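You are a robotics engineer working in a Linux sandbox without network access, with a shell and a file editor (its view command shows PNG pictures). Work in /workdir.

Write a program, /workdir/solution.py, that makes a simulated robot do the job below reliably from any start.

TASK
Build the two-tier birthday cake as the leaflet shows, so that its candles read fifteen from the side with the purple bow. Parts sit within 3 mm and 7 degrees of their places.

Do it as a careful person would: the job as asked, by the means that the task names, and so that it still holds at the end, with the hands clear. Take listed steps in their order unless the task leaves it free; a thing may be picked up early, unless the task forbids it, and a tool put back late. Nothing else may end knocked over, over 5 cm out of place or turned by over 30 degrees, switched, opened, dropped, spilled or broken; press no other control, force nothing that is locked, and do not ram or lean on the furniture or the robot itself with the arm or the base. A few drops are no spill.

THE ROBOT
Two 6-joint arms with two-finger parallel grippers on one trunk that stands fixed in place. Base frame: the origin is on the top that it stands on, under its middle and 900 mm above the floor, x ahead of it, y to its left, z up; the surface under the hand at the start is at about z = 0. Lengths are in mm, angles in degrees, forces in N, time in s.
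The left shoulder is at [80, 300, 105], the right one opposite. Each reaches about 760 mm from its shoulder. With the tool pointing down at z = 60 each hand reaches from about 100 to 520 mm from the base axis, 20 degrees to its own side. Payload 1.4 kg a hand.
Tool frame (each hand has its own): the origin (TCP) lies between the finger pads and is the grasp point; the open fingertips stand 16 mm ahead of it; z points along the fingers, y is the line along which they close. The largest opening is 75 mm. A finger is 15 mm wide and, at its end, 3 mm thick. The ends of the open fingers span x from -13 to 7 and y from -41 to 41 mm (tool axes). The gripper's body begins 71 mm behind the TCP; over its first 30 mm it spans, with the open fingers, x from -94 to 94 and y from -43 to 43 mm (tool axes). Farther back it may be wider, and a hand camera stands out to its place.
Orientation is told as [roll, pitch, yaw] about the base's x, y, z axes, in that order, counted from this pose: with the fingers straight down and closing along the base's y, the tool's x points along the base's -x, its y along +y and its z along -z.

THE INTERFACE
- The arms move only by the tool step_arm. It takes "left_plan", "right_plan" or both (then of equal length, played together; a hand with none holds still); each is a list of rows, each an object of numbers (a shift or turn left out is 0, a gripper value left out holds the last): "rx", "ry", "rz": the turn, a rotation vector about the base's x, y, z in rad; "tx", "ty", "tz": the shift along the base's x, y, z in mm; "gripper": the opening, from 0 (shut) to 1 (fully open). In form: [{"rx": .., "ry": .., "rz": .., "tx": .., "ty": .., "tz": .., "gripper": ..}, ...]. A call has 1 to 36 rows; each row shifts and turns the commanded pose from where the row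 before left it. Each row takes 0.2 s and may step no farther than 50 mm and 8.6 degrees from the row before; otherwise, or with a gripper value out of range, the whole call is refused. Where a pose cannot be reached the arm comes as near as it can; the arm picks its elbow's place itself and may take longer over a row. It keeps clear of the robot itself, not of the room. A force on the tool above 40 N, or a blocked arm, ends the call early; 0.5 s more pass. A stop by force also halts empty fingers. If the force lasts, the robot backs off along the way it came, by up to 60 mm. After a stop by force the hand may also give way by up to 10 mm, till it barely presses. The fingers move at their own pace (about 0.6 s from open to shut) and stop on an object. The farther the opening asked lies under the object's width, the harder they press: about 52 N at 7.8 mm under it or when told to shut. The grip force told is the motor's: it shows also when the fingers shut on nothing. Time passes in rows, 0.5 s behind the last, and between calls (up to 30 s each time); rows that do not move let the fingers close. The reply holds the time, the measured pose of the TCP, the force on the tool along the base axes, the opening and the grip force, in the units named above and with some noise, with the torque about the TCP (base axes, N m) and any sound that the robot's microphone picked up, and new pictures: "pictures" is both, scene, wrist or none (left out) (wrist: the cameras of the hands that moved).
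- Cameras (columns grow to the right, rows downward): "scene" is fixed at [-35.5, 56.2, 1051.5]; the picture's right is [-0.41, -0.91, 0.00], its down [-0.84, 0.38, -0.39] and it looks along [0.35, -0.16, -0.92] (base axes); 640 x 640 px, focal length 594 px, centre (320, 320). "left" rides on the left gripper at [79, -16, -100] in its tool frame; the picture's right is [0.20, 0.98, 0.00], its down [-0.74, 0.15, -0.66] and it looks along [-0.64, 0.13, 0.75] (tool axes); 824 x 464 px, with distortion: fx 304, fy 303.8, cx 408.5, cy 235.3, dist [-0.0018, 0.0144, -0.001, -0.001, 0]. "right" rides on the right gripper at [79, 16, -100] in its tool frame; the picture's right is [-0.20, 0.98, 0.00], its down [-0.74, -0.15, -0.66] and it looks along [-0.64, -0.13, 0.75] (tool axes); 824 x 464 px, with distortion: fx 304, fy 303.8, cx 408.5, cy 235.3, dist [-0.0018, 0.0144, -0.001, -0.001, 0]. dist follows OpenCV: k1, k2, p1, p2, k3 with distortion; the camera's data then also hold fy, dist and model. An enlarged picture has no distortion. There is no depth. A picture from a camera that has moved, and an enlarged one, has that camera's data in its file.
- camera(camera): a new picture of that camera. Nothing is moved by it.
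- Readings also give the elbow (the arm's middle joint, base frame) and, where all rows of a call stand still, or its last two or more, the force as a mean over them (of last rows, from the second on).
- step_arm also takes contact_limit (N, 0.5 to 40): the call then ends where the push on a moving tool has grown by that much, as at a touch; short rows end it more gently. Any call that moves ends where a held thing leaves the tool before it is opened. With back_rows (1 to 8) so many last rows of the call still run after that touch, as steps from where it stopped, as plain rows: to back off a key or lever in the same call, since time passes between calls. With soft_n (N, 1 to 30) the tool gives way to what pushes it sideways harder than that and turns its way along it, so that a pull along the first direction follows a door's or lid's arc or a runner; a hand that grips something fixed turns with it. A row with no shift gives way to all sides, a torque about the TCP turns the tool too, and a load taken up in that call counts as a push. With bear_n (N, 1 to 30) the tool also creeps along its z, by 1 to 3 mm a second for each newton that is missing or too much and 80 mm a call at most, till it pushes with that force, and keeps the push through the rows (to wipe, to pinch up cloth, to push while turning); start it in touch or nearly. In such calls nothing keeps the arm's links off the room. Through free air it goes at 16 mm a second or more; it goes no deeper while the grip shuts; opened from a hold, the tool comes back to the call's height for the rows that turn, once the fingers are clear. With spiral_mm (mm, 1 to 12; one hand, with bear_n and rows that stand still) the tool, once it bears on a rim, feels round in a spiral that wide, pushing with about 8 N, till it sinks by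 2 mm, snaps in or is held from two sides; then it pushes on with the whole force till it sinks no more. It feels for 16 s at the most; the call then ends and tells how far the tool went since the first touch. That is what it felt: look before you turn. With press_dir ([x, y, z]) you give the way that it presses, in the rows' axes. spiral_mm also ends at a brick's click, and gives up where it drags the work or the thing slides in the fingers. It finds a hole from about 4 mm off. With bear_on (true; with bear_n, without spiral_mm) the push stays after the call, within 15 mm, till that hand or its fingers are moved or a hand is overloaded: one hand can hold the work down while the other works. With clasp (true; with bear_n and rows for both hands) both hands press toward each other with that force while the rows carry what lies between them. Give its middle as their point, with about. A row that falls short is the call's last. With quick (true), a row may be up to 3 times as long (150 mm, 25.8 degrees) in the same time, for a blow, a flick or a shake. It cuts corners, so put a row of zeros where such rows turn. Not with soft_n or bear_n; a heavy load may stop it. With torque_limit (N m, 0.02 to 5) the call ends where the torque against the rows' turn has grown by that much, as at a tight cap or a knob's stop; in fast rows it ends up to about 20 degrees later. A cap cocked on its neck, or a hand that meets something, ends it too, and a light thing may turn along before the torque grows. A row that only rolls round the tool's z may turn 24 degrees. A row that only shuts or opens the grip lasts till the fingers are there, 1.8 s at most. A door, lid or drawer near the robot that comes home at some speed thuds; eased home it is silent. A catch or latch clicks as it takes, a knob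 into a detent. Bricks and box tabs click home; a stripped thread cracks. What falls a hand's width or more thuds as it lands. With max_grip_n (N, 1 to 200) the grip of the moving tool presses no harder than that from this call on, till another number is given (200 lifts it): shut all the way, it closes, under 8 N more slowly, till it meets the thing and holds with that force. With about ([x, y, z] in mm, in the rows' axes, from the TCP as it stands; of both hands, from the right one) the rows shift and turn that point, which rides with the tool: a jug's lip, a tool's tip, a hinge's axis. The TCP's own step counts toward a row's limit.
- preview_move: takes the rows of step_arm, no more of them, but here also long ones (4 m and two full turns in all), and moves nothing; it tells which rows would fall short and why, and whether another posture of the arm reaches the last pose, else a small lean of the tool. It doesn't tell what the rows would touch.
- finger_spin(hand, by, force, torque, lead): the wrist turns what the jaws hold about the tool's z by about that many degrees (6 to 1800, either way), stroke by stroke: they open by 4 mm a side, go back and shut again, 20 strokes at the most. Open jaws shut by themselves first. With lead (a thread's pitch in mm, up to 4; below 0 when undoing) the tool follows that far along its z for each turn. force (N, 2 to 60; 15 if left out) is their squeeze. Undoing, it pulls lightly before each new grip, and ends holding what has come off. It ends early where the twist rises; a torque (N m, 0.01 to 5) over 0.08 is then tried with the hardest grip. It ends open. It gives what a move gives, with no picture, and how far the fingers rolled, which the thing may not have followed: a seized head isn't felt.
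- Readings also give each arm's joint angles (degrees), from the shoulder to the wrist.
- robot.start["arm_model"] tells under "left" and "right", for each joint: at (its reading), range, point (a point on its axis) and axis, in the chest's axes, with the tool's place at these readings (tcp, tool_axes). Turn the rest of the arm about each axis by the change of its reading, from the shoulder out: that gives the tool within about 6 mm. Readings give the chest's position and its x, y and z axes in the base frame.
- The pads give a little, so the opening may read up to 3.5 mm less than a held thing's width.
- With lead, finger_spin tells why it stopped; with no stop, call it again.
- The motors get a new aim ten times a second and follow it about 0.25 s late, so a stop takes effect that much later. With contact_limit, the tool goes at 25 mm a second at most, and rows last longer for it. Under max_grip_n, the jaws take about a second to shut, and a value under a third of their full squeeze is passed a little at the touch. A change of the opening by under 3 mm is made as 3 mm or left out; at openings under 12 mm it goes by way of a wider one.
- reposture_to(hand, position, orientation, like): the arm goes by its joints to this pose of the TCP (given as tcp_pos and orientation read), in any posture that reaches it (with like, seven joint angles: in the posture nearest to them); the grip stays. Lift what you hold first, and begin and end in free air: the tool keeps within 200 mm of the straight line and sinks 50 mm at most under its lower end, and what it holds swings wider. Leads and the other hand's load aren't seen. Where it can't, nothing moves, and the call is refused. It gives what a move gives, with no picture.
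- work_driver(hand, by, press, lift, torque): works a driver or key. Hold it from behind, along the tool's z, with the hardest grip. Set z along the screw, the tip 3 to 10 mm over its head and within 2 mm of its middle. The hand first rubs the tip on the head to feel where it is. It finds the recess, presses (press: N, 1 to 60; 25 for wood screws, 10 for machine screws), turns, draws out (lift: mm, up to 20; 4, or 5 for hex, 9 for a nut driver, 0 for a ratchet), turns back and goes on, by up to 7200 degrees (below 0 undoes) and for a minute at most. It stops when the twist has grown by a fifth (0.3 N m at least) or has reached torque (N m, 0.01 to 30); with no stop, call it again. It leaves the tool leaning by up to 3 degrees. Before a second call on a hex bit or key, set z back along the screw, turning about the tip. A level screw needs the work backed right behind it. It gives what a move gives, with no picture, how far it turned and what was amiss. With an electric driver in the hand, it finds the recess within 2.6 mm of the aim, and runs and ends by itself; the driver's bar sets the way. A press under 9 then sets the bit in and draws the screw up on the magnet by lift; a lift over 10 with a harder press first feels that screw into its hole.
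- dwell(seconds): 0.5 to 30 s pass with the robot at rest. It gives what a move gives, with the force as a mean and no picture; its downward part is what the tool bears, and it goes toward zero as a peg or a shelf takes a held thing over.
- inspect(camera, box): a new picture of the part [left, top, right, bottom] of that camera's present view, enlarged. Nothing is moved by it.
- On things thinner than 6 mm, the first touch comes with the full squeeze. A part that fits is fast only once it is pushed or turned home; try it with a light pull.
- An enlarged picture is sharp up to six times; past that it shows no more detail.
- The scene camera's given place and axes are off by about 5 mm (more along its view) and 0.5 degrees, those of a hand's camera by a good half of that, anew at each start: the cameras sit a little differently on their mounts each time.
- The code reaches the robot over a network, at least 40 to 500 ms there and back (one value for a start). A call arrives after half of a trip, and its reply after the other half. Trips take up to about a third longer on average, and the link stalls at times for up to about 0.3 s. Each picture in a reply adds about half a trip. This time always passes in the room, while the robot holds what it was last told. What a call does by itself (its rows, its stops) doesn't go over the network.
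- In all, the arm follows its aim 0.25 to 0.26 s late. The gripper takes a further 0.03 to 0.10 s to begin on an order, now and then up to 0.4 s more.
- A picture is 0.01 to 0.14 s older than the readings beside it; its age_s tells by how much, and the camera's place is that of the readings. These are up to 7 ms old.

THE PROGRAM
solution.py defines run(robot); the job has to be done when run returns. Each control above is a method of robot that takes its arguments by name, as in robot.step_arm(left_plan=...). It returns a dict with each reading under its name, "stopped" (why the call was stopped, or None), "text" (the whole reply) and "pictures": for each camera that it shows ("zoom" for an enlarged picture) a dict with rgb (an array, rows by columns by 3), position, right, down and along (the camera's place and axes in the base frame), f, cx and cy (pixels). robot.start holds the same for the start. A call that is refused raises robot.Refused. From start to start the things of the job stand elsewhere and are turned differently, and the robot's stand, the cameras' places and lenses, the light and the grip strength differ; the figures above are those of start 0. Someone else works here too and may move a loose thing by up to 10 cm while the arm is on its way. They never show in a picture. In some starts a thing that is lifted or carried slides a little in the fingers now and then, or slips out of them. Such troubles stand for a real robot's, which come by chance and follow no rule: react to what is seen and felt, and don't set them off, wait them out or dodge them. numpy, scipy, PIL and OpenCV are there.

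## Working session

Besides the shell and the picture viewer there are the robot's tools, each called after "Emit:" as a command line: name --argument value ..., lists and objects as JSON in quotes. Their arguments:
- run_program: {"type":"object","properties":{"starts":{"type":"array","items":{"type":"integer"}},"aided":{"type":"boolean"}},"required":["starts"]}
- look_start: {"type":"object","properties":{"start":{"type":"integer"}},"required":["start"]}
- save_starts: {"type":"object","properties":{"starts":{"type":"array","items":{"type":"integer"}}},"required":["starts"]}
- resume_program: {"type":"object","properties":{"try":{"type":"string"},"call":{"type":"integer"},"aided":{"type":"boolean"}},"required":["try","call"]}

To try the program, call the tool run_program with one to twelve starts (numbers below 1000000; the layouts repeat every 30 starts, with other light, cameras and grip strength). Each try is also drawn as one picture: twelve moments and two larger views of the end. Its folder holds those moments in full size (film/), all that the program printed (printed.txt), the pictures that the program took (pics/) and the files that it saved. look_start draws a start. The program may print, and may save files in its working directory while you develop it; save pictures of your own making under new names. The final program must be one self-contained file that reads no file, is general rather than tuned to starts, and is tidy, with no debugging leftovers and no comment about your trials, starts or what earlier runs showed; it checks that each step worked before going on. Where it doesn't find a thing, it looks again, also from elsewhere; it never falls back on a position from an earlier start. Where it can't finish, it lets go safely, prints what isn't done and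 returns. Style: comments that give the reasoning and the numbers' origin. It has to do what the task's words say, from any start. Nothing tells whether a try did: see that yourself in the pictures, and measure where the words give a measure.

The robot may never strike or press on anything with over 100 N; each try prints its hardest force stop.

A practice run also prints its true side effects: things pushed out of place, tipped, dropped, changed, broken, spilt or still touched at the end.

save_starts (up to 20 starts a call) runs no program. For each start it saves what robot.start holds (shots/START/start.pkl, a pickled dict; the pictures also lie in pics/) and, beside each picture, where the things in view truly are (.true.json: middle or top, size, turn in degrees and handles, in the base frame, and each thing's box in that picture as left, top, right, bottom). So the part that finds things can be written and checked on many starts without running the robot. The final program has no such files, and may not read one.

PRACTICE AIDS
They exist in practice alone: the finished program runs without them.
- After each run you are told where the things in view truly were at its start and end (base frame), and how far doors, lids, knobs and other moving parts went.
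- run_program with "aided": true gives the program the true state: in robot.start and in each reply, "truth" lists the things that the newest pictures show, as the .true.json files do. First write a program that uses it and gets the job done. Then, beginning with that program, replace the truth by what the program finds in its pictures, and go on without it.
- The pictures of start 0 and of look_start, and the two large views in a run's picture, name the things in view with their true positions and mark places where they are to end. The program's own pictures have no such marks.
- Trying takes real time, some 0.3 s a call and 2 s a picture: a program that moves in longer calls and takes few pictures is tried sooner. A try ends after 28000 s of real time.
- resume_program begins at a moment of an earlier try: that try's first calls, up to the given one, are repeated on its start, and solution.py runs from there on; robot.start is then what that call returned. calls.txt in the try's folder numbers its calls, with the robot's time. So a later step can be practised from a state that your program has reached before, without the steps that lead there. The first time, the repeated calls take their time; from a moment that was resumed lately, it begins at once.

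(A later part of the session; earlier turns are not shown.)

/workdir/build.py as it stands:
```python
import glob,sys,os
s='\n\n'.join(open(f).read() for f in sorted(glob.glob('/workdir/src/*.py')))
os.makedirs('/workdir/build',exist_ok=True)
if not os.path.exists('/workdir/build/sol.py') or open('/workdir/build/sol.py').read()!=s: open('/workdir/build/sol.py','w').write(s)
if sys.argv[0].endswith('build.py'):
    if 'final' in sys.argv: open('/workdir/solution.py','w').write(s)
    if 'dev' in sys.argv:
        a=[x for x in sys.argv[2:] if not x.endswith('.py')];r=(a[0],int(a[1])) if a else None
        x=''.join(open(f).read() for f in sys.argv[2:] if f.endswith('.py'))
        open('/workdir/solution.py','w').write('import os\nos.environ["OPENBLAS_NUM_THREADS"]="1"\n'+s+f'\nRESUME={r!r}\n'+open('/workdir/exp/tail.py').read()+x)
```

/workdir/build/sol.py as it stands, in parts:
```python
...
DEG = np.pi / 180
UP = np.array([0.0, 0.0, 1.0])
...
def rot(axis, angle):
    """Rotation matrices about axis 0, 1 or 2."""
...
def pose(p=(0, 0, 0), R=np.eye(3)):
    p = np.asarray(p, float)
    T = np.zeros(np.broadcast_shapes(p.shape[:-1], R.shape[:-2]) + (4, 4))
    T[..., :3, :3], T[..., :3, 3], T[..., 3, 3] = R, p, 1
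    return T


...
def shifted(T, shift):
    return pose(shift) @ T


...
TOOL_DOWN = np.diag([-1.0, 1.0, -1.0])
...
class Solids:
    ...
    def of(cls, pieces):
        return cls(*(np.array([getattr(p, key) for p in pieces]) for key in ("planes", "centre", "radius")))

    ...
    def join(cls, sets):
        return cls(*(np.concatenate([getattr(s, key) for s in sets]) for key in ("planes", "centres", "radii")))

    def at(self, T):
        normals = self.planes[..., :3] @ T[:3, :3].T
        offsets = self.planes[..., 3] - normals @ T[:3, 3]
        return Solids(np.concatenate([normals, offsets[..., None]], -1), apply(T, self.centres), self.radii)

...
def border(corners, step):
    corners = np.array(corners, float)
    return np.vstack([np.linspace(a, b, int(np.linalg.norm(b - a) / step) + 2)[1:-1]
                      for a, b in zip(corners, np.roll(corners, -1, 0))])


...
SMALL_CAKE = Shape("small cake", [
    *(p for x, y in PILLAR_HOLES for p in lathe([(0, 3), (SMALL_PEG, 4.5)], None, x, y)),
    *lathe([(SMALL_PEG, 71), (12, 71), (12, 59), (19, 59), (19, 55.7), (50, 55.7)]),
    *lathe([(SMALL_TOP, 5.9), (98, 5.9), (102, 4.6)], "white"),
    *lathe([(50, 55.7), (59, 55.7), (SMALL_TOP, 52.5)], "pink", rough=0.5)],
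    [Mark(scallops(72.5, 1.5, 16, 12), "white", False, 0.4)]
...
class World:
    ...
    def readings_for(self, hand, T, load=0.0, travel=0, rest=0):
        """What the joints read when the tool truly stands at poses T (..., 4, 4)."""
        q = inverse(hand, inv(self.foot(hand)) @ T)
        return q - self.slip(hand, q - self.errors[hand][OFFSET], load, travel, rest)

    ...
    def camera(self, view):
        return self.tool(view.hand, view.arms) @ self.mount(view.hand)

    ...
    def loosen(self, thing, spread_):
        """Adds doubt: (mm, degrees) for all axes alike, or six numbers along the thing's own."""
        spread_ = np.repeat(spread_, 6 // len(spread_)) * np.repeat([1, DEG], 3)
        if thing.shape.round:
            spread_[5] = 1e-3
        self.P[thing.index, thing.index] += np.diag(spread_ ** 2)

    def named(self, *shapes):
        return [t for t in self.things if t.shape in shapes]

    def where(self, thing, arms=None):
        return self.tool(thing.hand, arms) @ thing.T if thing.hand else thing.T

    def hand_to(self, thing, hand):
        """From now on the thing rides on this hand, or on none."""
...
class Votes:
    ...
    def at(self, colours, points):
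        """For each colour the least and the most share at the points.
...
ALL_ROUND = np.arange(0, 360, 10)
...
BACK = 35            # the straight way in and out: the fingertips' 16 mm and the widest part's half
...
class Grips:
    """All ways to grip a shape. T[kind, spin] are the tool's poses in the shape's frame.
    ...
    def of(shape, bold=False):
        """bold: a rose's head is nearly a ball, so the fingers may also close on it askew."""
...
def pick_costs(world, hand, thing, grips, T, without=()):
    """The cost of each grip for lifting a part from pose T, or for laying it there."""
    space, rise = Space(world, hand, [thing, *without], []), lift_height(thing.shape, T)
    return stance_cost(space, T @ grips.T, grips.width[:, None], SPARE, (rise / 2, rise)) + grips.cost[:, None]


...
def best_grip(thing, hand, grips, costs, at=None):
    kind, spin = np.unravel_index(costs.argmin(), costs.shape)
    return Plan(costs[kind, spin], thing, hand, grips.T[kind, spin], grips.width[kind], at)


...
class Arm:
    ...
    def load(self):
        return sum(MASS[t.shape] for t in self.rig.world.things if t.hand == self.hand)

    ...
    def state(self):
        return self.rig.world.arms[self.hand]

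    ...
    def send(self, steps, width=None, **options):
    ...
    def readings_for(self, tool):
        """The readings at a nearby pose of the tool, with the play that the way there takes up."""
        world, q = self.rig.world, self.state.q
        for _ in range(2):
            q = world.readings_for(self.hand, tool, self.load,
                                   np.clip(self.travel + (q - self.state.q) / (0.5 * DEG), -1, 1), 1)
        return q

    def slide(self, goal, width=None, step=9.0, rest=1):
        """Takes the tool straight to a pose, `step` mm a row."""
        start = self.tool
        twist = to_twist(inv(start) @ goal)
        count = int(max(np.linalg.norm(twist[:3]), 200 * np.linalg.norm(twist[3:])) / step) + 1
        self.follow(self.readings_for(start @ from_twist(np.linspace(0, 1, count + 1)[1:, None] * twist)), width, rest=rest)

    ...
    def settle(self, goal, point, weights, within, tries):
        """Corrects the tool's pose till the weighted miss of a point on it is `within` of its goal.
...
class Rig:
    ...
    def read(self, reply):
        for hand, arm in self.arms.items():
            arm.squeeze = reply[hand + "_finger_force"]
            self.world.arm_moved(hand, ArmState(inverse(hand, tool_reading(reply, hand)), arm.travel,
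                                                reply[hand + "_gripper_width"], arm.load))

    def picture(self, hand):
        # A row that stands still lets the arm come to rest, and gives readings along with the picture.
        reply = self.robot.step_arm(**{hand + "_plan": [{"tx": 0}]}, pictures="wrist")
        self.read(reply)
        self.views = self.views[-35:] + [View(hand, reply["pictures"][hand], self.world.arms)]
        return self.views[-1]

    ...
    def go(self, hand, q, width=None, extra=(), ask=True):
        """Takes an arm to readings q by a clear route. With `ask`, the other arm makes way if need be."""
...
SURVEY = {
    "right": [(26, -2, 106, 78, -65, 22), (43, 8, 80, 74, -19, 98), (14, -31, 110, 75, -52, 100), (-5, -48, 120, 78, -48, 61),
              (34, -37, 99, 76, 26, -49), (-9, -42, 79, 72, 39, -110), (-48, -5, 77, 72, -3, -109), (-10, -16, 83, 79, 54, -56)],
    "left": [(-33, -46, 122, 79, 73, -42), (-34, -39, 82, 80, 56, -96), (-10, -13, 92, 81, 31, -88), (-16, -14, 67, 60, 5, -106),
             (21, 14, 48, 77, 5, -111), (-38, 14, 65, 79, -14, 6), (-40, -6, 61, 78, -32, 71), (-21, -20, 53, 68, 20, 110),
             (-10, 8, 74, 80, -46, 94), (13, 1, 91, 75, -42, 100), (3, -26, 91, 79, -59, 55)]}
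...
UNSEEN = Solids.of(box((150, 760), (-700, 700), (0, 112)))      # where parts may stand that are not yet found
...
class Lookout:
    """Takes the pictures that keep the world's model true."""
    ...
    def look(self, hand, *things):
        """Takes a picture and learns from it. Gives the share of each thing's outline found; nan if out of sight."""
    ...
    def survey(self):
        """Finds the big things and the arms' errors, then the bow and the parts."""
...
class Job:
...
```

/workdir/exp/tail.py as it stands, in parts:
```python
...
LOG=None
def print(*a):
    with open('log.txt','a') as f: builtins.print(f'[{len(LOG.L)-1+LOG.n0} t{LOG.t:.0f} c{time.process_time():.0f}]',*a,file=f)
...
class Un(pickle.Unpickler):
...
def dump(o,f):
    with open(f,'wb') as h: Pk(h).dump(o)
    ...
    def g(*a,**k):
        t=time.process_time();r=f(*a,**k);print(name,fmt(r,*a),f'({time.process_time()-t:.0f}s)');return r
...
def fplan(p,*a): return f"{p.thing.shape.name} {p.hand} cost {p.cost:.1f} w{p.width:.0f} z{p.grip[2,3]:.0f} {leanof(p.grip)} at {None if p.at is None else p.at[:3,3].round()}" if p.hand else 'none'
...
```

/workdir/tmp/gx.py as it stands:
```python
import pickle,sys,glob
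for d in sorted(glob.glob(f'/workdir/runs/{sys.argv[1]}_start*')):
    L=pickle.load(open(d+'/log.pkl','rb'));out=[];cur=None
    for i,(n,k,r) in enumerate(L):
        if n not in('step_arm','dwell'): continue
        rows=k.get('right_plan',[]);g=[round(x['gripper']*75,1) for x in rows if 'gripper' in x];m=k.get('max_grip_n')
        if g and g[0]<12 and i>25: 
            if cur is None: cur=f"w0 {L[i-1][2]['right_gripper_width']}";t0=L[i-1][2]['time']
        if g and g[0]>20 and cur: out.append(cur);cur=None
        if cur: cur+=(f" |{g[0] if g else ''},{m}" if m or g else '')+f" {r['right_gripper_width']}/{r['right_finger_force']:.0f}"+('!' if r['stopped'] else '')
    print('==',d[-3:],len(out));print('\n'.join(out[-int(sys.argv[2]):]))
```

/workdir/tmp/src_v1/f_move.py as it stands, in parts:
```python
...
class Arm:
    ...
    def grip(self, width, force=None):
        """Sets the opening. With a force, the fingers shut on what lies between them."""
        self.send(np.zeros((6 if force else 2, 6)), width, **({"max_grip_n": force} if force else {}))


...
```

```bash
cd /workdir; sed -n 12,40p exp/x5.py; python3 tmp/gx.py 020 2 | cut -c1-200; python3 - <<'E'
import pickle
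for s in (109,111,113,115,117,119):
    L=pickle.load(open(f'runs/020_start{s}/log.pkl','rb'))
    print(s,[r['stopped'] for n,k,r in L if r.get('stopped')])
E
```

```text
        f=[(arm.state.width,arm.squeeze)]
        for _ in range(n): arm.send(np.zeros((1,6)));f.append((arm.state.width,arm.squeeze))
        return f
    W=np.diag([1,1,.7,25,25,25]);dent=0
    for k in range(22):
        try:
            if k%5==0:
                arm.slide(tool(BACK/2),26);w.loosen(sm,(2,2,.3,.2,.2,2));job.eyes.look(h,sm)
            y=rng.uniform(-1,1);arm.slide(tool(0,y));arm.settle(tool(0,y),np.zeros(3),W,1.5,2)
            off=(inv(tool(0))@arm.tool)[1,3]
            most=(5,6)[k%2];ask=(0,8.5)[s%2];ww=rng.uniform(15.8,16.3)
            for _ in range(3):
                arm.send(np.zeros((2,6)),ww,max_grip_n=200);w0=arm.state.width
                if 15.45<w0<16.75: break
                ww+=.5*(16-w0);arm.send(np.zeros((2,6)),21)
            arm.send(np.zeros((2,6)),ask,max_grip_n=most);f=watch(3)
            if f[-1][1]<10:
                arm.send(np.zeros((1,6)),max_grip_n=9.5);f+=['|']+watch(3)
            bad=any(x!='|' and x[1]>12 for x in f[1:])
            print('SHUT',k,f'ask {ask} off {off:.1f} w0',w0,'max',most,f,'BAD'*bad)
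            if bad:
                LOG.dwell(seconds=3);x=watch(1)[-1];dent=3*(x[0]<9.2);print('after',x)
        except Setback as e: print('lost',k,w0,most);dent=3
        with contextlib.suppress(Setback): arm.send(np.zeros((3,6)),24,max_grip_n=200)
        if dent>=2.5: break
    arm.slide(tool(BACK))
== 108 9
w0 15.5 |0.0,6 10.0/4 10.0/3 10.0/3 10.0/3 |,9.5 9.8/9 9.5/8 9.5/7 9.5/8
w0 15.5 |0.0,5 9.5/32 8.0/26 7.5/21 7.0/20 6.0/51 6.0/5
== 109 7
w0 15.7 |8.5,6 10.1/2 10.1/3 10.3/3 10.3/3 |,9.5 9.7/8 9.5/7 9.5/7 9.5/7
w0 15.5 |8.5,5 9.5/5!
== 110 21
w0 16.2 |0.0,6 9.0/2 9.4/4 9.4/4 9.4/4 |,9.5 9.0/10 8.8/9 8.8/9 8.8/9
w0 16.0 |0.0,5 8.7/31 7.5/24 7.0/20 6.6/19 6.3/7 6.3/7
== 111 4
w0 15.5 |8.5,5 10.4/17 9.7/3 9.9/4 9.9/4 |,9.5 9.5/9 9.4/8 9.4/7 9.4/7
w0 16.3 |8.5,6 11.1/4 9.4/17 7.1/50!
== 112 12
w0 15.7 |0.0,5 10.4/4 10.3/4 10.3/4 10.3/4 |,9.5 10.0/8 9.7/7 9.6/6 9.6/7
w0 16.6 |0.0,6 11.0/8 10.6/6 10.3/5 10.2/4 |,9.5 9.1/24 8.2/20 7.7/17 7.0/8 7.0/9 7.0/9
== 113 3
w0 15.6 |8.5,6 9.4/3 9.5/4 9.7/5 9.7/5 |,9.5 9.7/5 9.7/5 9.7/5 9.7/5
w0 16.7 |8.5,5 8.8/29 9.5/3!
== 114 1
w0 15.9 |0.0,5 11.2/7 10.8/5 10.7/4 10.7/3 |,9.5 8.8/19 8.1/48 7.4/8 7.5/9 7.5/8 7.5/9
== 115 1
w0 15.7 |8.5,5 8.6/23 11.3/0!
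== 116 4
w0 16.5 |0.0,5 9.0/2 8.7/4 8.7/5 8.8/6 |,9.5 8.5/9 8.3/8 8.3/9 8.3/8
w0 16.3 |0.0,6 10.0/7 9.7/5 9.5/4 8.0/27 6.0/16 5.8/5
== 117 8
w0 16.6 |8.5,5 10.8/2 10.8/3 10.8/2 10.8/2 |,9.5 10.1/7 10.1/7 10.1/6 9.7/8
w0 16.6 |8.5,6 11.2/8 10.8/6 10.4/5 10.4/4 |,9.5 9.4/24 10.1/31!
== 118 1
w0 16.0 |0.0,5 8.8/26 8.0/22 7.2/19 7.2/17 6.8/6 6.8/6
== 119 3
w0 15.7 |8.5,6 9.4/3 9.4/5 9.4/5 9.4/5 |,9.5 9.4/5 9.4/4 9.4/5 9.4/6
w0 15.7 |8.5,5 10.1/17 7.0/57!
109 ['stopped in row 2 (right hand): the held thing left the tool; the commanded pose is now the measured one']
111 ['stopped in row 1 (right hand): the held thing left the tool; the commanded pose is now the measured one']
113 ['stopped in row 1 (right hand): the held thing left the tool; the commanded pose is now the measured one']
115 ['stopped in row 1 (right hand): the held thing left the tool; the commanded pose is now the measured one']
117 ['stopped in row 1 (right hand): the held thing left the tool; the commanded pose is now the measured one']
119 ['stopped in row 1 (right hand): the held thing left the tool; the commanded pose is now the measured one']
```

```bash
cd /workdir; for b in 013 014 015 016 018; do n=$(cat runs/${b}_start*/log.txt 2>/dev/null | grep -ac SHUT); echo "batch $b $n"; done; grep -n "max_grip_n" exp/x1.py exp/x2.py exp/x3.py | cut -c1-220; grep -n "^SETS\|^[A-Z]*=\[" exp/x[123].py | cut -c1-250
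```

```text
batch 013 0
batch 014 0
batch 015 39
batch 016 43
batch 018 0
```

```bash
cd /workdir; cat exp/x2.py | cut -c1-200 | head -40; for d in runs/015_start*; do echo "== $d"; grep -a SHUT $d/log.txt | cut -d']' -f2- | cut -c6-130 | head -2; done; for d in runs/016_start*; do echo "== $d"; grep -a SHUT $d/log.txt | cut -d']' -f2- | cut -c6-150 | head -2; done; ls runs/018_start32
```

```text
def zoom(job,h,P,half=45):
    v=job.rig.picture(h);u=v.pixels(apply(inv(job.world.camera(v)),P[None]))[0];u=np.clip(u,half,v.size-half-1)
    LOG.inspect(camera=h,box=[int(u[0]-half),int(u[1]-half),int(u[0]+half),int(u[1]+half)]);dump(job.world,f'w{len(LOG.L)-1}.pkl')
def rd(tag,h):
    r=LOG.L[-1][2];print(tag,r[h+'_tcp_pos'],r[h+'_force'],r[h+'_gripper_width'],r[h+'_finger_force'],[(t['centre'],t['tilt'],t['yaw']) for t in r.get('truth',[]) if 'cake' in t['name'] and 'pink' in 
def direct(job,th,h,seat=None):
    w=job.world;g=Grips.of(th.shape);c=pick_costs(w,h,th,g)
    c=c+(place_costs(w,h,th,g,seat).min(1)[:,None] if seat is not None else 1.2*(1+g.T[...,2,2]))
    k=np.unravel_index(c.argmin(),c.shape);print('cost',c.min(),'lean',np.arccos(-g.T[k][2,2])/DEG,g.width[k[0]]);return Plan(c.min(),h,g.T[k],g.width[k[0]],th.T)
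def _run(robot):
    s=int(os.getcwd().split('start')[-1])
    if s==3:
        rng=np.random.default_rng(0);out=[]
        for it in range(420):
            h=HANDS[it%2];q=rng.uniform([-140,-70,95,-86,-86,-116],[140,50,172,86,86,116])*DEG
            if it%3: q[0]*=.3
            T=forward(h,q)
            while not 30<T[2,3]<330 or np.hypot(*(T[:2,3]-BASE[h][:2]))>300:
                q=rng.uniform([-140,-70,95,-86,-86,-116],[140,50,172,86,86,116])*DEG;q[0]*=.3 if it%3 else 1;T=forward(h,q)
            q0=inverse(h,tool_reading(robot.start,h));mid=np.r_[q[0],HOME[1:]]
            Q=np.vstack([np.linspace(q0,HOME,3),np.linspace(HOME,mid,5)[1:],np.linspace(mid,q,30)[1:]]);st=steps_of(forward(h,Q))
            rows=[dict(zip(("tx","ty","tz","rx","ry","rz"),map(float,x))) for x in st]
            try: out.append((h,Q[1:],LOG.r.preview_move(**{h+'_plan':rows})['text']))
            except Exception as e: out.append((h,Q[1:],'ERR '+str(e)))
        pickle.dump(out,open('pv.pkl','wb'));return
    job=Job(robot);job.survey();w=job.world;sm=job.named(SMALL_CAKE)[0];rig=job.rig
    if s==32:
        for h in HANDS:
            o=OTHER[h];eyes=[];P=BASE[o]+np.array([(0,0,50),(0,100,30),(0,-100,30),(0,0,130)])
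            for k in range(3):
                if job.view_from(h,P,eyes,[UNSEEN],distance=(300,420),rise=(10,70),without=()): job.look(h);eyes.append(w.camera(rig.views[-1])[:3,3]);dump((w,rig.views[-1]),f'v{h}{k}.pkl')
            rig.go(h,PARK[h],extra=[UNSEEN])
        r=LOG.L[-1][2];T=forward('left',HOME);e=Rotation.from_matrix(T[:3,:3]@TOOL_DOWN).as_euler('xyz',degrees=True)
        r=LOG.reposture_to(hand='left',position=T[:3,3].tolist(),orientation=e.tolist());print(r['text'],(inverse('left',tool_reading(r,'left'))-HOME)/DEG)
        rig.read(r);job.arms['left'].aim=T;rig.go('left',PARK['left']);print((job.arms['left'].state.q-PARK['left'])/DEG)
    if s in (1,5,6):
        GRIP_FORCE[SMALL_CAKE]={1:12,5:13.5,6:15}[s];h='right';arm=job.arms[h];T0=sm.T.copy();p=direct(job,sm,h);job.take(sm,p);rd('lifted',h)
        arm.slide(shifted(arm.tool,(0,110,95)),step=15,rest=3);job.look(h,sm);rd('aside',h)
        for tgt,rise in ((T0[:3,3],(30,70)),(w.where(sm)[:3,3],(-5,5))):
== runs/015_start60
 0 5 [(10.2, 2.4), (10.2, 3.5), (10.2, 3.0), (10.2, 3.8), (10.2, 3.5)]
 0 6 [(10.2, 29.3), (10.2, 4.8), (10.2, 4.1), (10.2, 4.6), (10.2, 4.6)]
== runs/015_start61
 9.0 200 [(7.0, 42.3), (9.8, 0.0), (9.8, 0.0), (9.8, 0.1), (9.8, 0.1)]
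 8.6 200 [(9.4, 0.0), (9.4, 0.0), (9.4, 0.0), (9.4, 0.1), (9.4, 0.1)]
== runs/015_start63
 0 4 [(10.9, 2.2), (10.9, 2.3), (10.9, 2.3), (10.9, 2.1), (10.9, 1.9)]
 0 5.5 [(8.3, 20.0), (6.1, 47.1), (5.8, 6.2), (6.1, 6.7), (6.1, 6.6)]
== runs/015_start64
 0 5 [(10.7, 4.3), (10.9, 4.7), (10.9, 4.4), (10.9, 4.4), (11.1, 5.7)]
 0 6 [(10.4, 4.8), (10.4, 4.4), (10.4, 4.3), (10.4, 5.0), (10.4, 4.6)]
== runs/015_start65
== runs/015_start66
 9 6 [(10.1, 3.6), (10.1, 4.0), (10.1, 4.1), (10.1, 4.6), (10.1, 4.0)]
 8.5 6.5 [(10.5, 3.4), (10.5, 3.2), (10.5, 3.4), (10.5, 4.0), (10.5, 3.6)]
== runs/015_start67
 0 4 [(10.8, 2.9), (10.8, 3.0), (10.8, 3.2), (10.8, 3.4), (10.8, 3.1)]
 0 5.5 [(11.2, 7.8), (10.8, 5.1), (10.5, 4.1), (10.5, 3.3), (10.5, 3.3)]
== runs/015_start68
 0 5 [(10.3, 4.1), (10.3, 4.2), (10.3, 3.9), (10.3, 4.0), (10.3, 4.6)]
 0 6 [(10.1, 3.9), (10.1, 4.2), (10.3, 4.2), (10.3, 4.9), (10.3, 5.4)]
== runs/015_start69
 9.0 200 [(9.2, 3.5), (9.2, 3.9), (8.9, 3.6), (9.2, 4.4), (9.2, 4.0)]
== runs/015_start70
 9 6 [(9.8, 3.3), (10.1, 3.9), (10.1, 3.7), (10.1, 4.1), (10.1, 3.7)]
 8.5 6.5 [(10.5, 2.1), (10.9, 4.1), (10.9, 4.0), (10.9, 4.0), (10.5, 4.0)]
== runs/015_start71
 0 4 [(11.2, 5.9), (10.9, 3.8), (10.9, 4.0), (10.9, 3.7), (10.9, 3.4)]
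 0 5.5 [(11.4, 5.0), (11.1, 3.3), (9.6, 19.1), (9.1, 4.3), (9.2, 5.5)]
== runs/015_start74
 9 6 [(10.4, 4.4), (10.5, 4.1), (10.5, 4.6), (10.4, 4.0), (10.5, 4.7)]
 8.5 6.5 [(10.4, 4.0), (10.4, 4.3), (10.5, 4.3), (10.5, 4.6), (10.5, 3.9)]
== runs/016_start66
 8.5 7.9 0 [(10.9, 5.1), (10.5, 3.9), (10.5, 3.6), (10.5, 3.6)]
 8.1 7.9 0 [(10.5, 5.8), (10.1, 4.6), (10.1, 3.6), (10.1, 3.7)]
== runs/016_start72
 8.9 7 200 [(10.1, 5.4), (9.9, 5.5), (9.9, 4.9), (9.9, 4.5), '|', (9.9, 4.4), (9.9, 5.5), (9.9, 4.8), (9.9, 4.5), (9.9, 4.7)]
 8.7 7 200 [(10.7, 7.3), (10.4, 4.9), (10.1, 4.7), (10.1, 4.1), '|', (9.9, 8.2), (9.6, 7.1), (9.6, 7.1), (9.6, 7.2), (9.6, 7.1)]
== runs/016_start73
 8.5 7 8.5 [(10.1, 2.8), (10.1, 3.5), (10.1, 3.9), (10.1, 4.4), '|', (10.4, 5.0), (10.4, 4.9), (10.4, 5.2), (10.4, 5.2), (10.4, 5.1)]
 8.5 7 10 [(10.1, 3.3), (10.1, 3.8), (10.1, 3.4), (10.1, 3.5), '|', (9.7, 8.6), (9.4, 7.3), (9.4, 7.3), (9.4, 8.0), (9.4, 7.1)]
== runs/016_start75
 8.3 6 7.9 [(10.6, 2.9), (10.6, 3.8), (10.6, 3.6), (10.6, 3.1), '|', (10.6, 3.9), (10.6, 4.3), (10.6, 3.8), (10.6, 5.0), (10.2, 5.0)]
 7.6 6 7.9 [(10.2, 2.6), (10.6, 4.4), (10.2, 4.2), (10.6, 4.7), '|', (10.6, 4.1), (10.6, 4.4), (10.6, 3.9), (10.6, 4.4), (10.6, 4.5)]
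== runs/016_start76
 8.9 7 200 [(10.9, 15.8), (10.7, 3.9), (10.7, 3.9), (10.7, 4.6), '|', (9.6, 10.8), (9.6, 5.4), (9.6, 5.6), (9.6, 5.4), (9.6, 5.9)]
 8.7 7 200 [(10.7, 16.9), (10.1, 4.8), (10.1, 5.2), (10.1, 5.4), '|', (9.5, 4.8), (9.6, 5.5), (9.6, 6.1), (9.8, 5.5), (9.8, 5.2)]
== runs/016_start77
 8.5 7 8.5 [(10.5, 6.5), (10.2, 5.3), (10.2, 5.5), (10.2, 5.2), '|', (10.2, 4.9), (10.2, 4.8), (10.2, 4.0), (10.2, 4.5), (10.2, 4.1)]
 8.5 7 10 [(9.9, 3.4), (9.9, 4.6), (9.9, 4.6), (9.9, 4.7), '|', (9.6, 8.0), (9.3, 7.1), (9.3, 6.7), (9.3, 6.6), (9.3, 6.9)]
== runs/016_start78
 8.5 7.9 0 [(9.9, 7.5), (9.7, 6.7), (9.7, 6.2), (9.7, 6.2)]
 8.1 7.9 0 [(10.1, 7.0), (9.7, 6.3), (9.7, 6.3), (9.7, 6.4)]
== runs/016_start79
 8.3 6 7.9 [(10.6, 3.3), (10.6, 3.4), (10.6, 3.6), (10.6, 3.9), '|', (10.6, 3.6), (10.6, 4.1), (10.6, 3.8), (10.6, 4.0), (10.6, 3.7)]
 7.6 6 7.9 [(10.3, 4.3), (10.6, 4.9), (10.6, 4.8), (10.6, 4.7), '|', (10.6, 4.9), (10.6, 5.1), (10.6, 4.6), (10.6, 4.2), (10.6, 4.0)]
== runs/016_start80
 8.9 7 200 [(10.8, 18.6), (10.2, 4.0), (10.2, 4.2), (10.2, 5.3), '|', (9.6, 8.2), (9.6, 7.6), (9.6, 7.1), (9.6, 6.7), (9.6, 7.4)]
 8.7 7 200 [(10.2, 3.2), (10.2, 3.2), (10.2, 3.8), (10.2, 3.4), '|', (9.6, 8.6), (9.6, 7.3), (9.6, 7.5), (9.6, 7.0), (9.6, 7.8)]
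== runs/016_start81
== runs/016_start82
 8.5 7.9 0 [(11.1, 8.0), (10.8, 6.3), (10.5, 5.0), (9.3, 22.5)]
== runs/016_start83
 8.3 6 7.9 [(10.3, 4.2), (10.3, 4.7), (10.5, 5.2), (10.5, 5.7), '|', (10.5, 4.8), (10.5, 5.6), (10.5, 5.4), (10.5, 5.0), (10.5, 5.7)]
 7.6 6 7.9 [(10.5, 4.3), (10.3, 4.1), (10.5, 4.9), (10.5, 5.0), '|', (10.5, 4.5), (10.5, 4.8), (10.5, 4.1), (10.5, 4.2), (10.5, 3.9)]
calls.txt
film
film.png
log.txt
pics
printed.txt
solution.py
```

```bash
cd /workdir; python3 - <<'E'
import pickle,glob,numpy as np
L=pickle.load(open('runs/021_start120/log.pkl','rb'))
for i,(n,k,r) in enumerate(L):
    if n=='preview_move': print(i,r.keys(),r['text'][:300],L[i-1][2]['time'],L[i+1][2].get('time'));break
for d in sorted(glob.glob('runs/02[01]_start*')):
    L=pickle.load(open(d+'/log.pkl','rb'));o={}
    for i in range(1,len(L)):
        n,k,r=L[i]
        if n!='step_arm' or 'time' not in L[i-1][2]: continue
        rows=k.get('right_plan',[]);g=[round(x['gripper']*75,1) for x in rows if 'gripper' in x]
        if rows and all(abs(x.get('tx',0))<1e-9 for x in rows) and not k.get('pictures'):
            key=(len(rows),'-' if not g else 'shut' if g[0]<12 else 'pre' if g[0]<18 else 'open')
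            o.setdefault(key,[]).append(r['time']-L[i-1][2]['time'])
    print(d[-3:],' '.join(f"{k}:{np.round(v[:7],1).tolist()}" if k[1]=='shut' else f"{k}:{np.median(v):.2f}" for k,v in o.items() if k[1] in('-','shut','pre')).replace("'",""))
E
```

```text
26 dict_keys(['stopped', 'text', 'every row is in reach', 'pictures']) every row is in reach 69.1 75.2
108 (2, pre):1.20 (2, shut):[1.4, 1.9, 1.9, 1.9, 1.9, 1.9, 1.9] (1, -):0.80
109 (2, pre):1.30 (2, shut):[1.8, 1.8, 2.0, 2.1, 2.0, 2.0, 2.8] (1, -):0.90
110 (2, pre):1.20 (2, shut):[2.0, 2.0, 1.9, 2.0, 2.0, 2.0, 2.0] (1, -):0.90
111 (2, pre):1.30 (2, shut):[2.0, 1.9, 1.5, 1.5] (1, -):0.90
112 (2, pre):1.30 (2, shut):[2.0, 2.0, 2.0, 2.0, 2.1, 2.0, 2.0] (1, -):0.90
113 (2, pre):1.20 (2, shut):[1.8, 1.9, 1.9] (1, -):0.80
114 (2, pre):1.00 (2, shut):[1.4] (1, -):0.80
115 (2, pre):1.00 (2, shut):[1.9] (1, -):1.40
116 (2, pre):1.20 (2, shut):[1.9, 1.9, 2.0, 1.4] (1, -):0.80
117 (2, pre):1.20 (2, shut):[2.0, 2.0, 2.0, 2.0, 1.9, 2.0, 1.9] (1, -):0.90
118 (2, pre):1.20 (2, shut):[1.9] (1, -):0.80
119 (2, pre):1.50 (2, shut):[2.0, 2.2, 1.5] (1, -):1.10
120 (1, pre):1.05 (1, shut):[1.3, 1.0, 1.7, 1.0, 1.8, 1.0, 1.7] (1, -):1.00
121 (1, pre):1.00 (1, shut):[1.6, 1.5, 1.0, 1.0, 1.1, 1.0, 1.0] (1, -):0.80
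123 (1, pre):1.00 (1, shut):[0.8, 5.5, 0.8, 0.8, 1.3, 1.0, 1.4] (1, -):0.80
124 (1, pre):0.95 (1, shut):[1.3, 0.8, 0.9] (1, -):0.80
125 (1, pre):1.00 (1, shut):[1.5, 1.0, 1.1, 0.8, 1.1, 1.0, 1.0] (1, -):0.80
126 (1, pre):1.10 (1, shut):[0.9, 0.9, 0.9, 1.0, 1.3, 0.9, 1.2] (1, -):0.90
127 (1, pre):1.10 (1, shut):[0.9, 0.9, 0.9, 1.0, 1.1, 1.4, 1.0] (1, -):0.90
130 (1, pre):1.00 (1, shut):[1.6, 0.8, 1.3, 0.8] (1, -):0.80
```

```bash
cd /workdir; cat > solution.py <<'E'
import time
def run(robot):
    out=[]
    def call(rows,**k):
        t0=call.t
        r=robot.step_arm(right_plan=rows,**k);call.t=r['time']
        return f"{r['right_gripper_width']}/{r['right_finger_force']:.0f}({r['time']-t0:.1f})"
    call.t=0
    def g(w,move=0): return {'gripper':w/75,'tz':move}
    Z={'tz':0}
    def reset(w):
        call([g(w+8)],max_grip_n=200);call([g(w),Z,Z,Z]);return call([Z])
    print('crawl short call', call([g(0,.3)],max_grip_n=5),call([Z]),call([Z]),call([Z]))
    call([g(75)],max_grip_n=200);call([Z])
    a=call([g(0,-.3)],max_grip_n=5);time.sleep(6);print('crawl sleep',a,call([Z]),call([Z]))
    for lim in (5,200):
      for ask in (8.5,0):
        o=''
        for n in range(5):
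            w=reset(16).split('/')[0];o+=f" {w}>"+call([g(ask,.3*(-1)**n)]+[Z]*n,max_grip_n=lim)
        print(lim,ask,o)
    o=''
    for n in range(6):
        w=reset(40).split('/')[0];o+=f" {w}>"+call([g(0,.3*(-1)**n)]+[Z]*n,max_grip_n=5)
    print('40',o)
    for d in (.5,1,1.5,2,2.5):
        w=reset(11);o=w+' '+' '.join(call([g(11-d,.3)] if i==0 else [Z]) for i in range(4))
        w=reset(20);o+=' | '+w+' '+' '.join(call([g(20-d,-.3)] if i==0 else [Z]) for i in range(3))
        print('small',d,o)
E
```

```text
(no output)
```

Emit:
run_program --starts '[120,123]' --aided true

```text
start 120: the program ran to its end; ended at 257 s after 178 calls; force stops 0; side effects: none; picture: runs/022_start120/film.png
truly, at the start (base frame, mm): large pink cake middle [272.0, -93.0, 40.0], turned -89.0 degrees; white cake pillar middle [551.0, 284.0, 57.0], turned -131.0 degrees; white cake pillar middle [569.0, 174.0, 47.0], turned -32.0 degrees; white cake pillar middle [561.0, 84.0, 18.0], turned -80.0 degrees; white cake pillar middle [329.0, 113.0, 57.0], turned -135.0 degrees; red rose pick middle [416.0, 313.0, 21.0], turned -92.0 degrees; red rose pick middle [426.0, 209.0, 21.0], turned 84.0 degrees; yellow rose pick middle [492.0, 58.0, 11.0], turned 77.0 degrees; yellow rose pick middle [438.0, -5.0, 11.0], turned 163.0 degrees; small pink cake middle [335.0, -387.0, 73.0], turned -91.0 degrees; purple one candle middle [191.0, -321.0, 44.0], turned -91.0 degrees; gold crown topper middle [114.0, -428.0, 14.0], turned -47.0 degrees; water bottle cap middle [382.0, 362.0, 7.0], turned -90.0 degrees; dark trimmings board middle [418.0, 205.0, 22.0], turned -90.0 degrees; leaflet middle [548.0, -170.0, 133.0], turned -90.0 degrees; dark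 tier board middle [290.0, -407.0, 15.0], turned -91.0 degrees
truly, at the end (base frame, mm): large pink cake middle [272.0, -93.0, 40.0], turned -89.0 degrees; white cake pillar middle [551.0, 284.0, 57.0], turned -131.0 degrees; white cake pillar middle [569.0, 174.0, 47.0], turned -32.0 degrees; white cake pillar middle [561.0, 84.0, 18.0], turned -80.0 degrees; white cake pillar middle [329.0, 113.0, 57.0], turned -135.0 degrees; red rose pick middle [416.0, 313.0, 21.0], turned -92.0 degrees; red rose pick middle [426.0, 209.0, 21.0], turned 84.0 degrees; yellow rose pick middle [492.0, 58.0, 11.0], turned 77.0 degrees; yellow rose pick middle [438.0, -5.0, 11.0], turned 163.0 degrees; small pink cake middle [335.0, -387.0, 73.0], turned -91.0 degrees; purple one candle middle [191.0, -321.0, 44.0], turned -91.0 degrees; gold crown topper middle [114.0, -428.0, 14.0], turned -47.0 degrees; water bottle cap middle [382.0, 362.0, 7.0], turned -90.0 degrees; dark trimmings board middle [418.0, 205.0, 22.0], turned -90.0 degrees; leaflet middle [548.0, -170.0, 133.0], turned -90.0 degrees; dark tier board middle [290.0, -407.0, 15.0], turned -91.0 degrees
crawl short call 0.0/0(5.3) 0.0/0(1.0) 0.0/0(0.9) 0.0/0(1.0)
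crawl sleep 0.9/0(5.3) 0.9/0(7.1) 0.9/0(0.9)
5 8.5  15.9>7.8/0(1.2) 15.9>9.6/0(1.4) 15.6>7.2/0(1.6) 16.2>8.5/0(1.8) 16.5>8.8/0(2.2)
5 0  15.9>0.0/33(1.6) 16.0>0.0/0(1.8) 16.0>0.0/0(2.0) 16.0>0.0/0(2.1) 16.0>0.0/0(2.4)
200 8.5  16.0>8.1/0(1.2) 16.0>8.1/0(1.4) 16.0>8.1/0(1.6) 16.0>8.1/0(1.8) 16.0>8.1/0(1.9)
200 0  16.0>0.0/40(1.1) 16.0>0.0/41(1.3) 16.0>0.0/40(1.6) 16.0>0.0/40(1.8) 16.0>0.0/40(2.0)
40  39.8>0.0/0(3.2) 39.6>0.0/40(3.4) 40.4>0.0/40(3.6) 39.6>0.0/0(3.8) 40.3>0.0/19(4.0) 39.6>0.0/40(4.2)
small 0.5 11.1/0(1.0) 11.1/0(1.0) 11.1/0(1.0) 11.1/0(1.0) 11.1/0(0.9) | 20.0/0(1.0) 20.0/0(1.0) 20.0/0(1.0) 20.0/0(1.0)
small 1 11.1/0(1.0) 9.5/0(1.6) 9.5/0(1.0) 9.5/0(0.9) 9.5/0(1.0) | 19.5/0(1.0) 19.5/0(1.0) 19.5/0(0.9) 19.5/0(1.0)
small 1.5 10.5/0(1.0) 10.5/0(1.0) 10.5/0(0.9) 10.5/0(1.0) 10.5/0(1.0) | 19.5/0(0.9) 19.5/0(1.0) 19.5/0(1.0) 19.5/0(1.0)
small 2 10.5/0(1.0) 8.5/0(1.4) 8.5/0(1.0) 8.5/0(1.0) 8.5/0(1.0) | 20.4/0(1.0) 17.4/0(1.5) 17.4/0(1.1) 17.4/0(0.9)
small 2.5 11.4/0(1.0) 8.8/0(1.5) 8.8/0(0.9) 8.8/0(1.0) 8.8/0(1.0) | 19.8/0(1.0) 16.8/0(1.5) 16.8/0(1.0) 16.8/0(1.0)

start 123: the program ran to its end; ended at 220 s after 178 calls; force stops 0; side effects: none; picture: runs/022_start123/film.png
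truly, at the start (base frame, mm): large pink cake middle [203.0, -19.0, 40.0], turned 0.0 degrees; white cake pillar middle [203.0, 194.0, 12.0], turned 92.0 degrees; white cake pillar middle [510.0, 334.0, 57.0], turned -137.0 degrees; white cake pillar middle [521.0, 230.0, 57.0], turned 122.0 degrees; white cake pillar middle [319.0, 224.0, 57.0], turned -110.0 degrees; red rose pick middle [427.0, 241.0, 32.0], turned 178.0 degrees; yellow rose pick middle [558.0, 143.0, 17.0], turned -28.0 degrees; yellow rose pick middle [406.0, 334.0, 21.0], turned 126.0 degrees; small pink cake middle [333.0, -321.0, 73.0], turned -89.0 degrees; purple one candle middle [186.0, -259.0, 44.0], turned -89.0 degrees; purple five candle middle [188.0, -334.0, 44.0], turned -89.0 degrees; gold crown topper middle [153.0, -467.0, 45.0], turned 124.0 degrees; dark trimmings board middle [418.0, 255.0, 22.0], turned -90.0 degrees; water bottle cap middle [382.0, 412.0, 7.0], turned -90.0 degrees; dark tier board middle [288.0, -342.0, 15.0], turned -89.0 degrees; leaflet middle [554.0, -113.0, 133.0], turned -91.0 degrees
truly, at the end (base frame, mm): large pink cake middle [203.0, -19.0, 40.0], turned 0.0 degrees; white cake pillar middle [203.0, 194.0, 12.0], turned 92.0 degrees; white cake pillar middle [510.0, 334.0, 57.0], turned -137.0 degrees; white cake pillar middle [521.0, 230.0, 57.0], turned 122.0 degrees; white cake pillar middle [319.0, 224.0, 57.0], turned -110.0 degrees; red rose pick middle [427.0, 241.0, 32.0], turned 178.0 degrees; yellow rose pick middle [558.0, 143.0, 17.0], turned -28.0 degrees; yellow rose pick middle [406.0, 334.0, 21.0], turned 126.0 degrees; small pink cake middle [333.0, -321.0, 73.0], turned -89.0 degrees; purple one candle middle [186.0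, -259.0, 44.0], turned -89.0 degrees; purple five candle middle [188.0, -334.0, 44.0], turned -89.0 degrees; gold crown topper middle [153.0, -467.0, 45.0], turned 124.0 degrees; dark trimmings board middle [418.0, 255.0, 22.0], turned -90.0 degrees; water bottle cap middle [382.0, 412.0, 7.0], turned -90.0 degrees; dark tier board middle [288.0, -342.0, 15.0], turned -89.0 degrees; leaflet middle [554.0, -113.0, 133.0], turned -91.0 degrees
crawl short call 0.0/0(5.2) 0.0/0(0.8) 0.0/0(0.7) 0.0/0(0.8)
crawl sleep 0.0/18(5.4) 0.0/18(6.8) 0.0/18(0.8)
5 8.5  16.0>8.2/0(0.9) 16.0>8.2/0(1.6) 16.0>8.2/0(1.4) 16.0>8.2/0(1.6) 16.0>7.4/0(1.8)
5 0  15.6>0.0/0(1.3) 16.0>0.0/0(1.5) 16.0>0.0/0(1.8) 16.0>0.0/0(2.0) 16.0>0.0/0(2.2)
200 8.5  16.0>8.2/0(1.0) 16.0>8.2/0(1.1) 16.0>8.2/0(1.4) 16.0>8.2/0(1.6) 16.0>8.2/0(1.8)
200 0  16.0>0.0/46(1.0) 16.0>0.0/46(1.1) 16.0>0.0/46(1.3) 16.0>0.0/46(1.6) 16.0>0.0/46(1.8)
40  40.2>0.4/0(3.0) 40.6>0.0/24(3.2) 39.8>0.0/0(3.3) 39.8>0.0/0(3.6) 39.8>0.0/46(3.6) 39.8>0.0/34(4.0)
small 0.5 10.9/0(0.8) 10.9/0(0.8) 10.9/0(0.7) 10.9/0(0.8) 10.9/0(0.8) | 19.9/0(0.8) 19.9/0(0.7) 19.9/0(0.8) 19.9/0(0.8)
small 1 10.9/0(0.8) 9.8/0(1.3) 9.8/0(0.7) 9.8/0(0.8) 9.8/0(0.8) | 19.5/0(0.8) 19.5/0(0.8) 19.5/0(0.7) 19.5/0(0.8)
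small 1.5 10.5/0(0.8) 10.5/0(0.8) 10.5/0(0.7) 10.5/0(0.8) 10.5/0(0.8) | 19.5/0(0.8) 19.5/0(0.8) 19.5/0(0.7) 19.5/0(0.8)
small 2 10.5/0(0.8) 9.0/0(1.3) 9.0/0(0.8) 9.0/0(0.7) 9.0/0(0.8) | 19.9/0(0.8) 16.8/0(1.3) 16.8/0(0.8) 16.8/0(0.7)
small 2.5 10.9/0(0.7) 7.8/0(1.0) 7.8/0(0.8) 7.8/0(0.7) 7.8/0(0.8) | 19.9/0(0.7) 16.8/0(0.8) 16.8/0(0.8) 16.8/0(0.7)
```

```bash
cd /workdir; cat > solution.py <<'E'
import time
def run(robot):
    def call(rows,left=None,**k):
        t0=call.t
        if left: k['left_plan']=left
        r=robot.step_arm(right_plan=rows,**k);call.t=r['time']
        return f"{r['right_gripper_width']}/{r['right_finger_force']:.0f}({r['time']-t0:.1f})"
    call.t=0
    def g(w,move=0): return {'gripper':w/75,'tz':move}
    Z={'tz':0}
    def reset(w):
        call([g(w)],max_grip_n=200);return call([Z])
    for m in (1.2,-2.5,6):
        reset(75);print('move',m,call([g(0,m)],max_grip_n=5),call([Z]),call([Z]))
    reset(75);print('left',call([g(0)],[{'tz':10}],max_grip_n=5),call([Z]),call([Z]))
    reset(75);print('two',call([g(0,-3),{'tz':-3}],max_grip_n=5),call([Z]),call([Z]))
    reset(75);a=call([g(0,6)],max_grip_n=5);time.sleep(6);print('sleep',a,call([Z]),call([Z]))
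    reset(75);print('alt',call([g(20),g(21),g(20),g(21)],max_grip_n=5),call([Z]),call([Z]))
    reset(75);print('back',call([g(0,-6),g(75,6)],max_grip_n=5),call([Z]))
    r=robot.camera(camera='right');print(list(r))
E
```

```text
(no output)
```

Emit:
run_program --starts '[123]' --aided true

```text
start 123: the program ran to its end; ended at 45 s after 40 calls; force stops 0; side effects: none; picture: runs/023_start123/film.png
truly, at the start (base frame, mm): large pink cake middle [203.0, -19.0, 40.0], turned 0.0 degrees; white cake pillar middle [203.0, 194.0, 12.0], turned 92.0 degrees; white cake pillar middle [510.0, 334.0, 57.0], turned -137.0 degrees; white cake pillar middle [521.0, 230.0, 57.0], turned 122.0 degrees; white cake pillar middle [319.0, 224.0, 57.0], turned -110.0 degrees; red rose pick middle [427.0, 241.0, 32.0], turned 178.0 degrees; yellow rose pick middle [558.0, 143.0, 17.0], turned -28.0 degrees; yellow rose pick middle [406.0, 334.0, 21.0], turned 126.0 degrees; small pink cake middle [333.0, -321.0, 73.0], turned -89.0 degrees; purple one candle middle [186.0, -259.0, 44.0], turned -89.0 degrees; purple five candle middle [188.0, -334.0, 44.0], turned -89.0 degrees; gold crown topper middle [153.0, -467.0, 45.0], turned 124.0 degrees; dark trimmings board middle [418.0, 255.0, 22.0], turned -90.0 degrees; water bottle cap middle [382.0, 412.0, 7.0], turned -90.0 degrees; dark tier board middle [288.0, -342.0, 15.0], turned -89.0 degrees; leaflet middle [554.0, -113.0, 133.0], turned -91.0 degrees
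truly, at the end (base frame, mm): large pink cake middle [203.0, -19.0, 40.0], turned 0.0 degrees; white cake pillar middle [203.0, 194.0, 12.0], turned 92.0 degrees; white cake pillar middle [510.0, 334.0, 57.0], turned -137.0 degrees; white cake pillar middle [521.0, 230.0, 57.0], turned 122.0 degrees; white cake pillar middle [319.0, 224.0, 57.0], turned -110.0 degrees; red rose pick middle [427.0, 241.0, 32.0], turned 178.0 degrees; yellow rose pick middle [558.0, 143.0, 17.0], turned -28.0 degrees; yellow rose pick middle [406.0, 334.0, 21.0], turned 126.0 degrees; small pink cake middle [333.0, -321.0, 73.0], turned -89.0 degrees; purple one candle middle [186.0, -259.0, 44.0], turned -89.0 degrees; purple five candle middle [188.0, -334.0, 44.0], turned -89.0 degrees; gold crown topper middle [153.0, -467.0, 45.0], turned 124.0 degrees; dark trimmings board middle [418.0, 255.0, 22.0], turned -90.0 degrees; water bottle cap middle [382.0, 412.0, 7.0], turned -90.0 degrees; dark tier board middle [288.0, -342.0, 15.0], turned -89.0 degrees; leaflet middle [554.0, -113.0, 133.0], turned -91.0 degrees
move 1.2 56.9/0(1.3) 44.9/0(0.7) 34.3/0(0.8)
move -2.5 56.9/0(1.2) 48.0/0(0.8) 35.9/0(0.8)
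move 6 64.7/0(0.8) 53.0/0(0.7) 41.0/0(0.9)
left 58.9/0(1.2) 46.8/0(0.8) 34.7/0(0.8)
two 62.0/0(1.0) 49.9/0(0.8) 37.8/0(0.7)
sleep 58.9/0(1.3) 0.0/15(6.7) 0.0/14(0.8)
alt 21.1/0(4.7) 21.1/0(0.8) 21.1/0(0.8)
back 74.9/0(1.5) 74.9/0(0.8)
['stopped', 'text', 'taken', 'truth', 'pictures']
```

```bash
cd /workdir; cat > exp/x7.py <<'E'

SURVEY.pop('left')
def wide_grip(lean,roll,inside=7,clear=2.5):
    R=rot(0,roll*DEG)@rot(1,lean*DEG)@TOOL_DOWN;s=np.sign(roll)
    e=border([(-1,0,16),(5,0,16),(7,0,4),(8,0,-28),(-40,0,-28),(-12,0,4)],.3)
    g=64.;p=np.array([0,-25*s,66.])
    for _ in range(6):
        hi=(e+(0,s*g/2,0))@R.T+p;lo=(e-(0,s*g/2,0))@R.T+p
        p[0]+=-inside-hi[:,0].min();p[2]+=62+clear-hi[:,2].min()
        hi=(e+(0,s*g/2,0))@R.T+p;lo=(e-(0,s*g/2,0))@R.T+p
        a=hi[np.abs(hi[:,0])<5.8];ga=s*a[:,1]-np.sqrt(5.9**2-a[:,0]**2)
        b=lo[(lo[:,2]<59)&(np.abs(lo[:,0])<50)];gb=-s*b[:,1]-np.sqrt(55.7**2-b[:,0]**2)
        g-=ga.min()+gb.min();p[1]-=s*(ga.min()-gb.min())/2
    return pose(p,R),g,a[ga.argmin()],b[gb.argmin()]
# kind, then for each grip (under, limit)
Q={0:('dowel',[(8.5,200)]*8),1:('wide',[(2,200),(3,200),(4,200),(4,200),(4,200),(4,200)]),
   2:('wide',[(4,200),(6,200),(8,200),(4,200)]),3:('wide',[(60,5),(60,7),(60,7),(60,7.9),(60,7),(60,7)])}
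def _run(robot):
    s=int(os.getcwd().split('start')[-1]);rng=np.random.default_rng(s);kind,todo=Q[s%4]
    Lookout.find_bow=Lookout.cover=Lookout.find_missing=lambda *a:None
    job=Job(robot);job.eyes.survey();w=job.world;rig=job.rig;sm=w.named(SMALL_CAKE)[0];g=Grips.of(SMALL_CAKE);h='right';arm=job.arms[h]
    if kind=='dowel':
        lean=np.degrees(np.arccos(-g.T[:,0,2,2]))
        p=best_grip(sm,h,g,pick_costs(w,h,sm,g,sm.T)+np.where(np.abs(lean-30)<1,0,50)[:,None]+20*(((sm.T@g.T)[...,0,2])<0.3));wide=26
    else:
        G=[wide_grip(38,r) for r in (13,-13)];print(G[0][1:])
        g=Grips([(pose(R=rot(2,a*DEG))@x[0])[None] for x in G for a in ALL_ROUND],[G[0][1]]*72,[0]*72)
        p=best_grip(sm,h,g,pick_costs(w,h,sm,g,sm.T)+20*(((sm.T@g.T)[...,0,2])<0.2));wide=75
    print(fplan(p))
    def tool(b): return shifted(sm.T@p.grip,b*UP) if kind=='wide' else sm.T@p.grip@pose((0,0,-b))
    def shot(tag):
        v=rig.picture(h);r=LOG.L[-1][2];t=[t for t in r['truth'] if t['name']=='small pink cake']
        vv=rig.views;rig.views=[];dump(w,f'w{len(LOG.L)-1}.pkl');rig.views=vv
        print('shot',tag,r[h+'_gripper_width'],r[h+'_finger_force'],np.round(r[h+'_tcp_pos']),[(x['centre'],x['tilt'],x['yaw']) for x in t])
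    rig.go(h,w.readings_for(h,tool(55 if kind=='wide' else BACK)),wide,[UNSEEN.at(pose((0,0,-30)))])
    W=np.diag([1,1,1,25,25,25])
    for k,(under,most) in enumerate(todo):
        if kind=='wide' or k==0:
            w.loosen(sm,(2,2,.3,.2,.2,2))
            for b in (20,0):
                job.eyes.look(h,sm);arm.slide(tool(b),wide);arm.settle(tool(b),np.zeros(3),W,2.5 if b else 1,4)
        t='';least=99;T0=sm.T.copy();start=arm.tool
        try:
            if kind=='dowel': arm.send(np.zeros((2,6)),16,max_grip_n=200)
            else: shot('free')
            t+=f'w0 {arm.state.width} ask {under if kind=="dowel" else round(p.width-under,1)} max {most}:'
            for i in range(5):
                t0=LOG.t
                try: arm.send(np.zeros((1,6)),None if i else under if kind=='dowel' else p.width-under,**({} if i else dict(max_grip_n=most)))
                finally: t+=f' {arm.state.width}/{arm.squeeze:.1f}'+f'({LOG.t-t0:.1f})'*(i==0);least=min(least,arm.state.width)
            print('SHUT',t)
            if kind=='wide':
                w.hand_to(sm,h);arm.slide(shifted(arm.tool,16*UP),step=5);shot('up');LOG.dwell(seconds=6);shot('dwelt');arm.slide(shifted(start,-1*UP),step=5)
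        except Setback as e: print('SHUT!',t)
        if sm.hand: w.hand_to(sm,None)
        sm.T=T0
        for _ in range(2):
            with contextlib.suppress(Setback): arm.send(np.zeros((3,6)),wide,max_grip_n=200)
        if kind=='wide': arm.slide(tool(20))
        if least<8: break
    arm.slide(tool(55));print('end')
E
python3 build.py dev exp/x7.py; python3 - <<'E'
exec(open('/workdir/solution.py').read())
for l in (30,38,42):
  for r in (10,13,16): print(l,r,wide_grip(l,r)[0][:3,3],*wide_grip(l,r)[1:])
E
```

```text
Traceback (most recent call last):
  File "<stdin>", line 3, in <module>
  File "<string>", line 2357, in print
AttributeError: 'NoneType' object has no attribute 'L'
```

```bash
cd /workdir; python3 - <<'E'
exec(open('/workdir/solution.py').read())
for l in (30,38,42):
  for r in (10,13,16): builtins.print(l,r,wide_grip(l,r)[0][:3,3],*wide_grip(l,r)[1:])
E
```

```text
30 10 [  5.23 -25.51  72.8 ] 66.28658607940393 [ 1.83  5.61 87.16] [ -1.63 -55.68  52.99]
30 13 [  5.23 -25.65  70.73] 68.22960830190281 [ 2.26  5.45 87.69] [ -1.63 -55.68  49.15]
30 16 [  5.23 -25.75  68.51] 70.43809966221372 [ 2.68  5.26 88.13] [ -1.63 -55.68  45.08]
38 10 [  6.65 -25.68  71.79] 65.5250479959515 [ 1.32  5.75 82.18] [ -1.54 -55.68  53.22]
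38 13 [  6.65 -25.89  69.78] 67.18614618062075 [ 1.68  5.66 82.46] [ -2.12 -55.66  49.39]
38 16 [  6.65 -26.08  67.64] 69.09130318441872 [ 2.03  5.54 82.69] [ -2.12 -55.66  45.46]
42 10 [  7.26 -25.7   71.17] 65.2819645890429 [ 1.12  5.79 80.55] [ -0.93 -55.69  53.3 ]
42 13 [  7.26 -25.91  69.19] 66.84745266572199 [ 1.51  5.7  80.83] [ -1.23 -55.69  49.57]
42 16 [  7.26 -26.12  67.08] 68.64703333071704 [ 1.89  5.59 81.05] [ -1.52 -55.68  45.66]
```

```bash
cd /workdir; sed -i 's/wide_grip(38,r) for r in (13,-13)/wide_grip(40,r) for r in (12,-12)/' exp/x7.py; python3 build.py dev exp/x7.py
```

```text
(no output)
```

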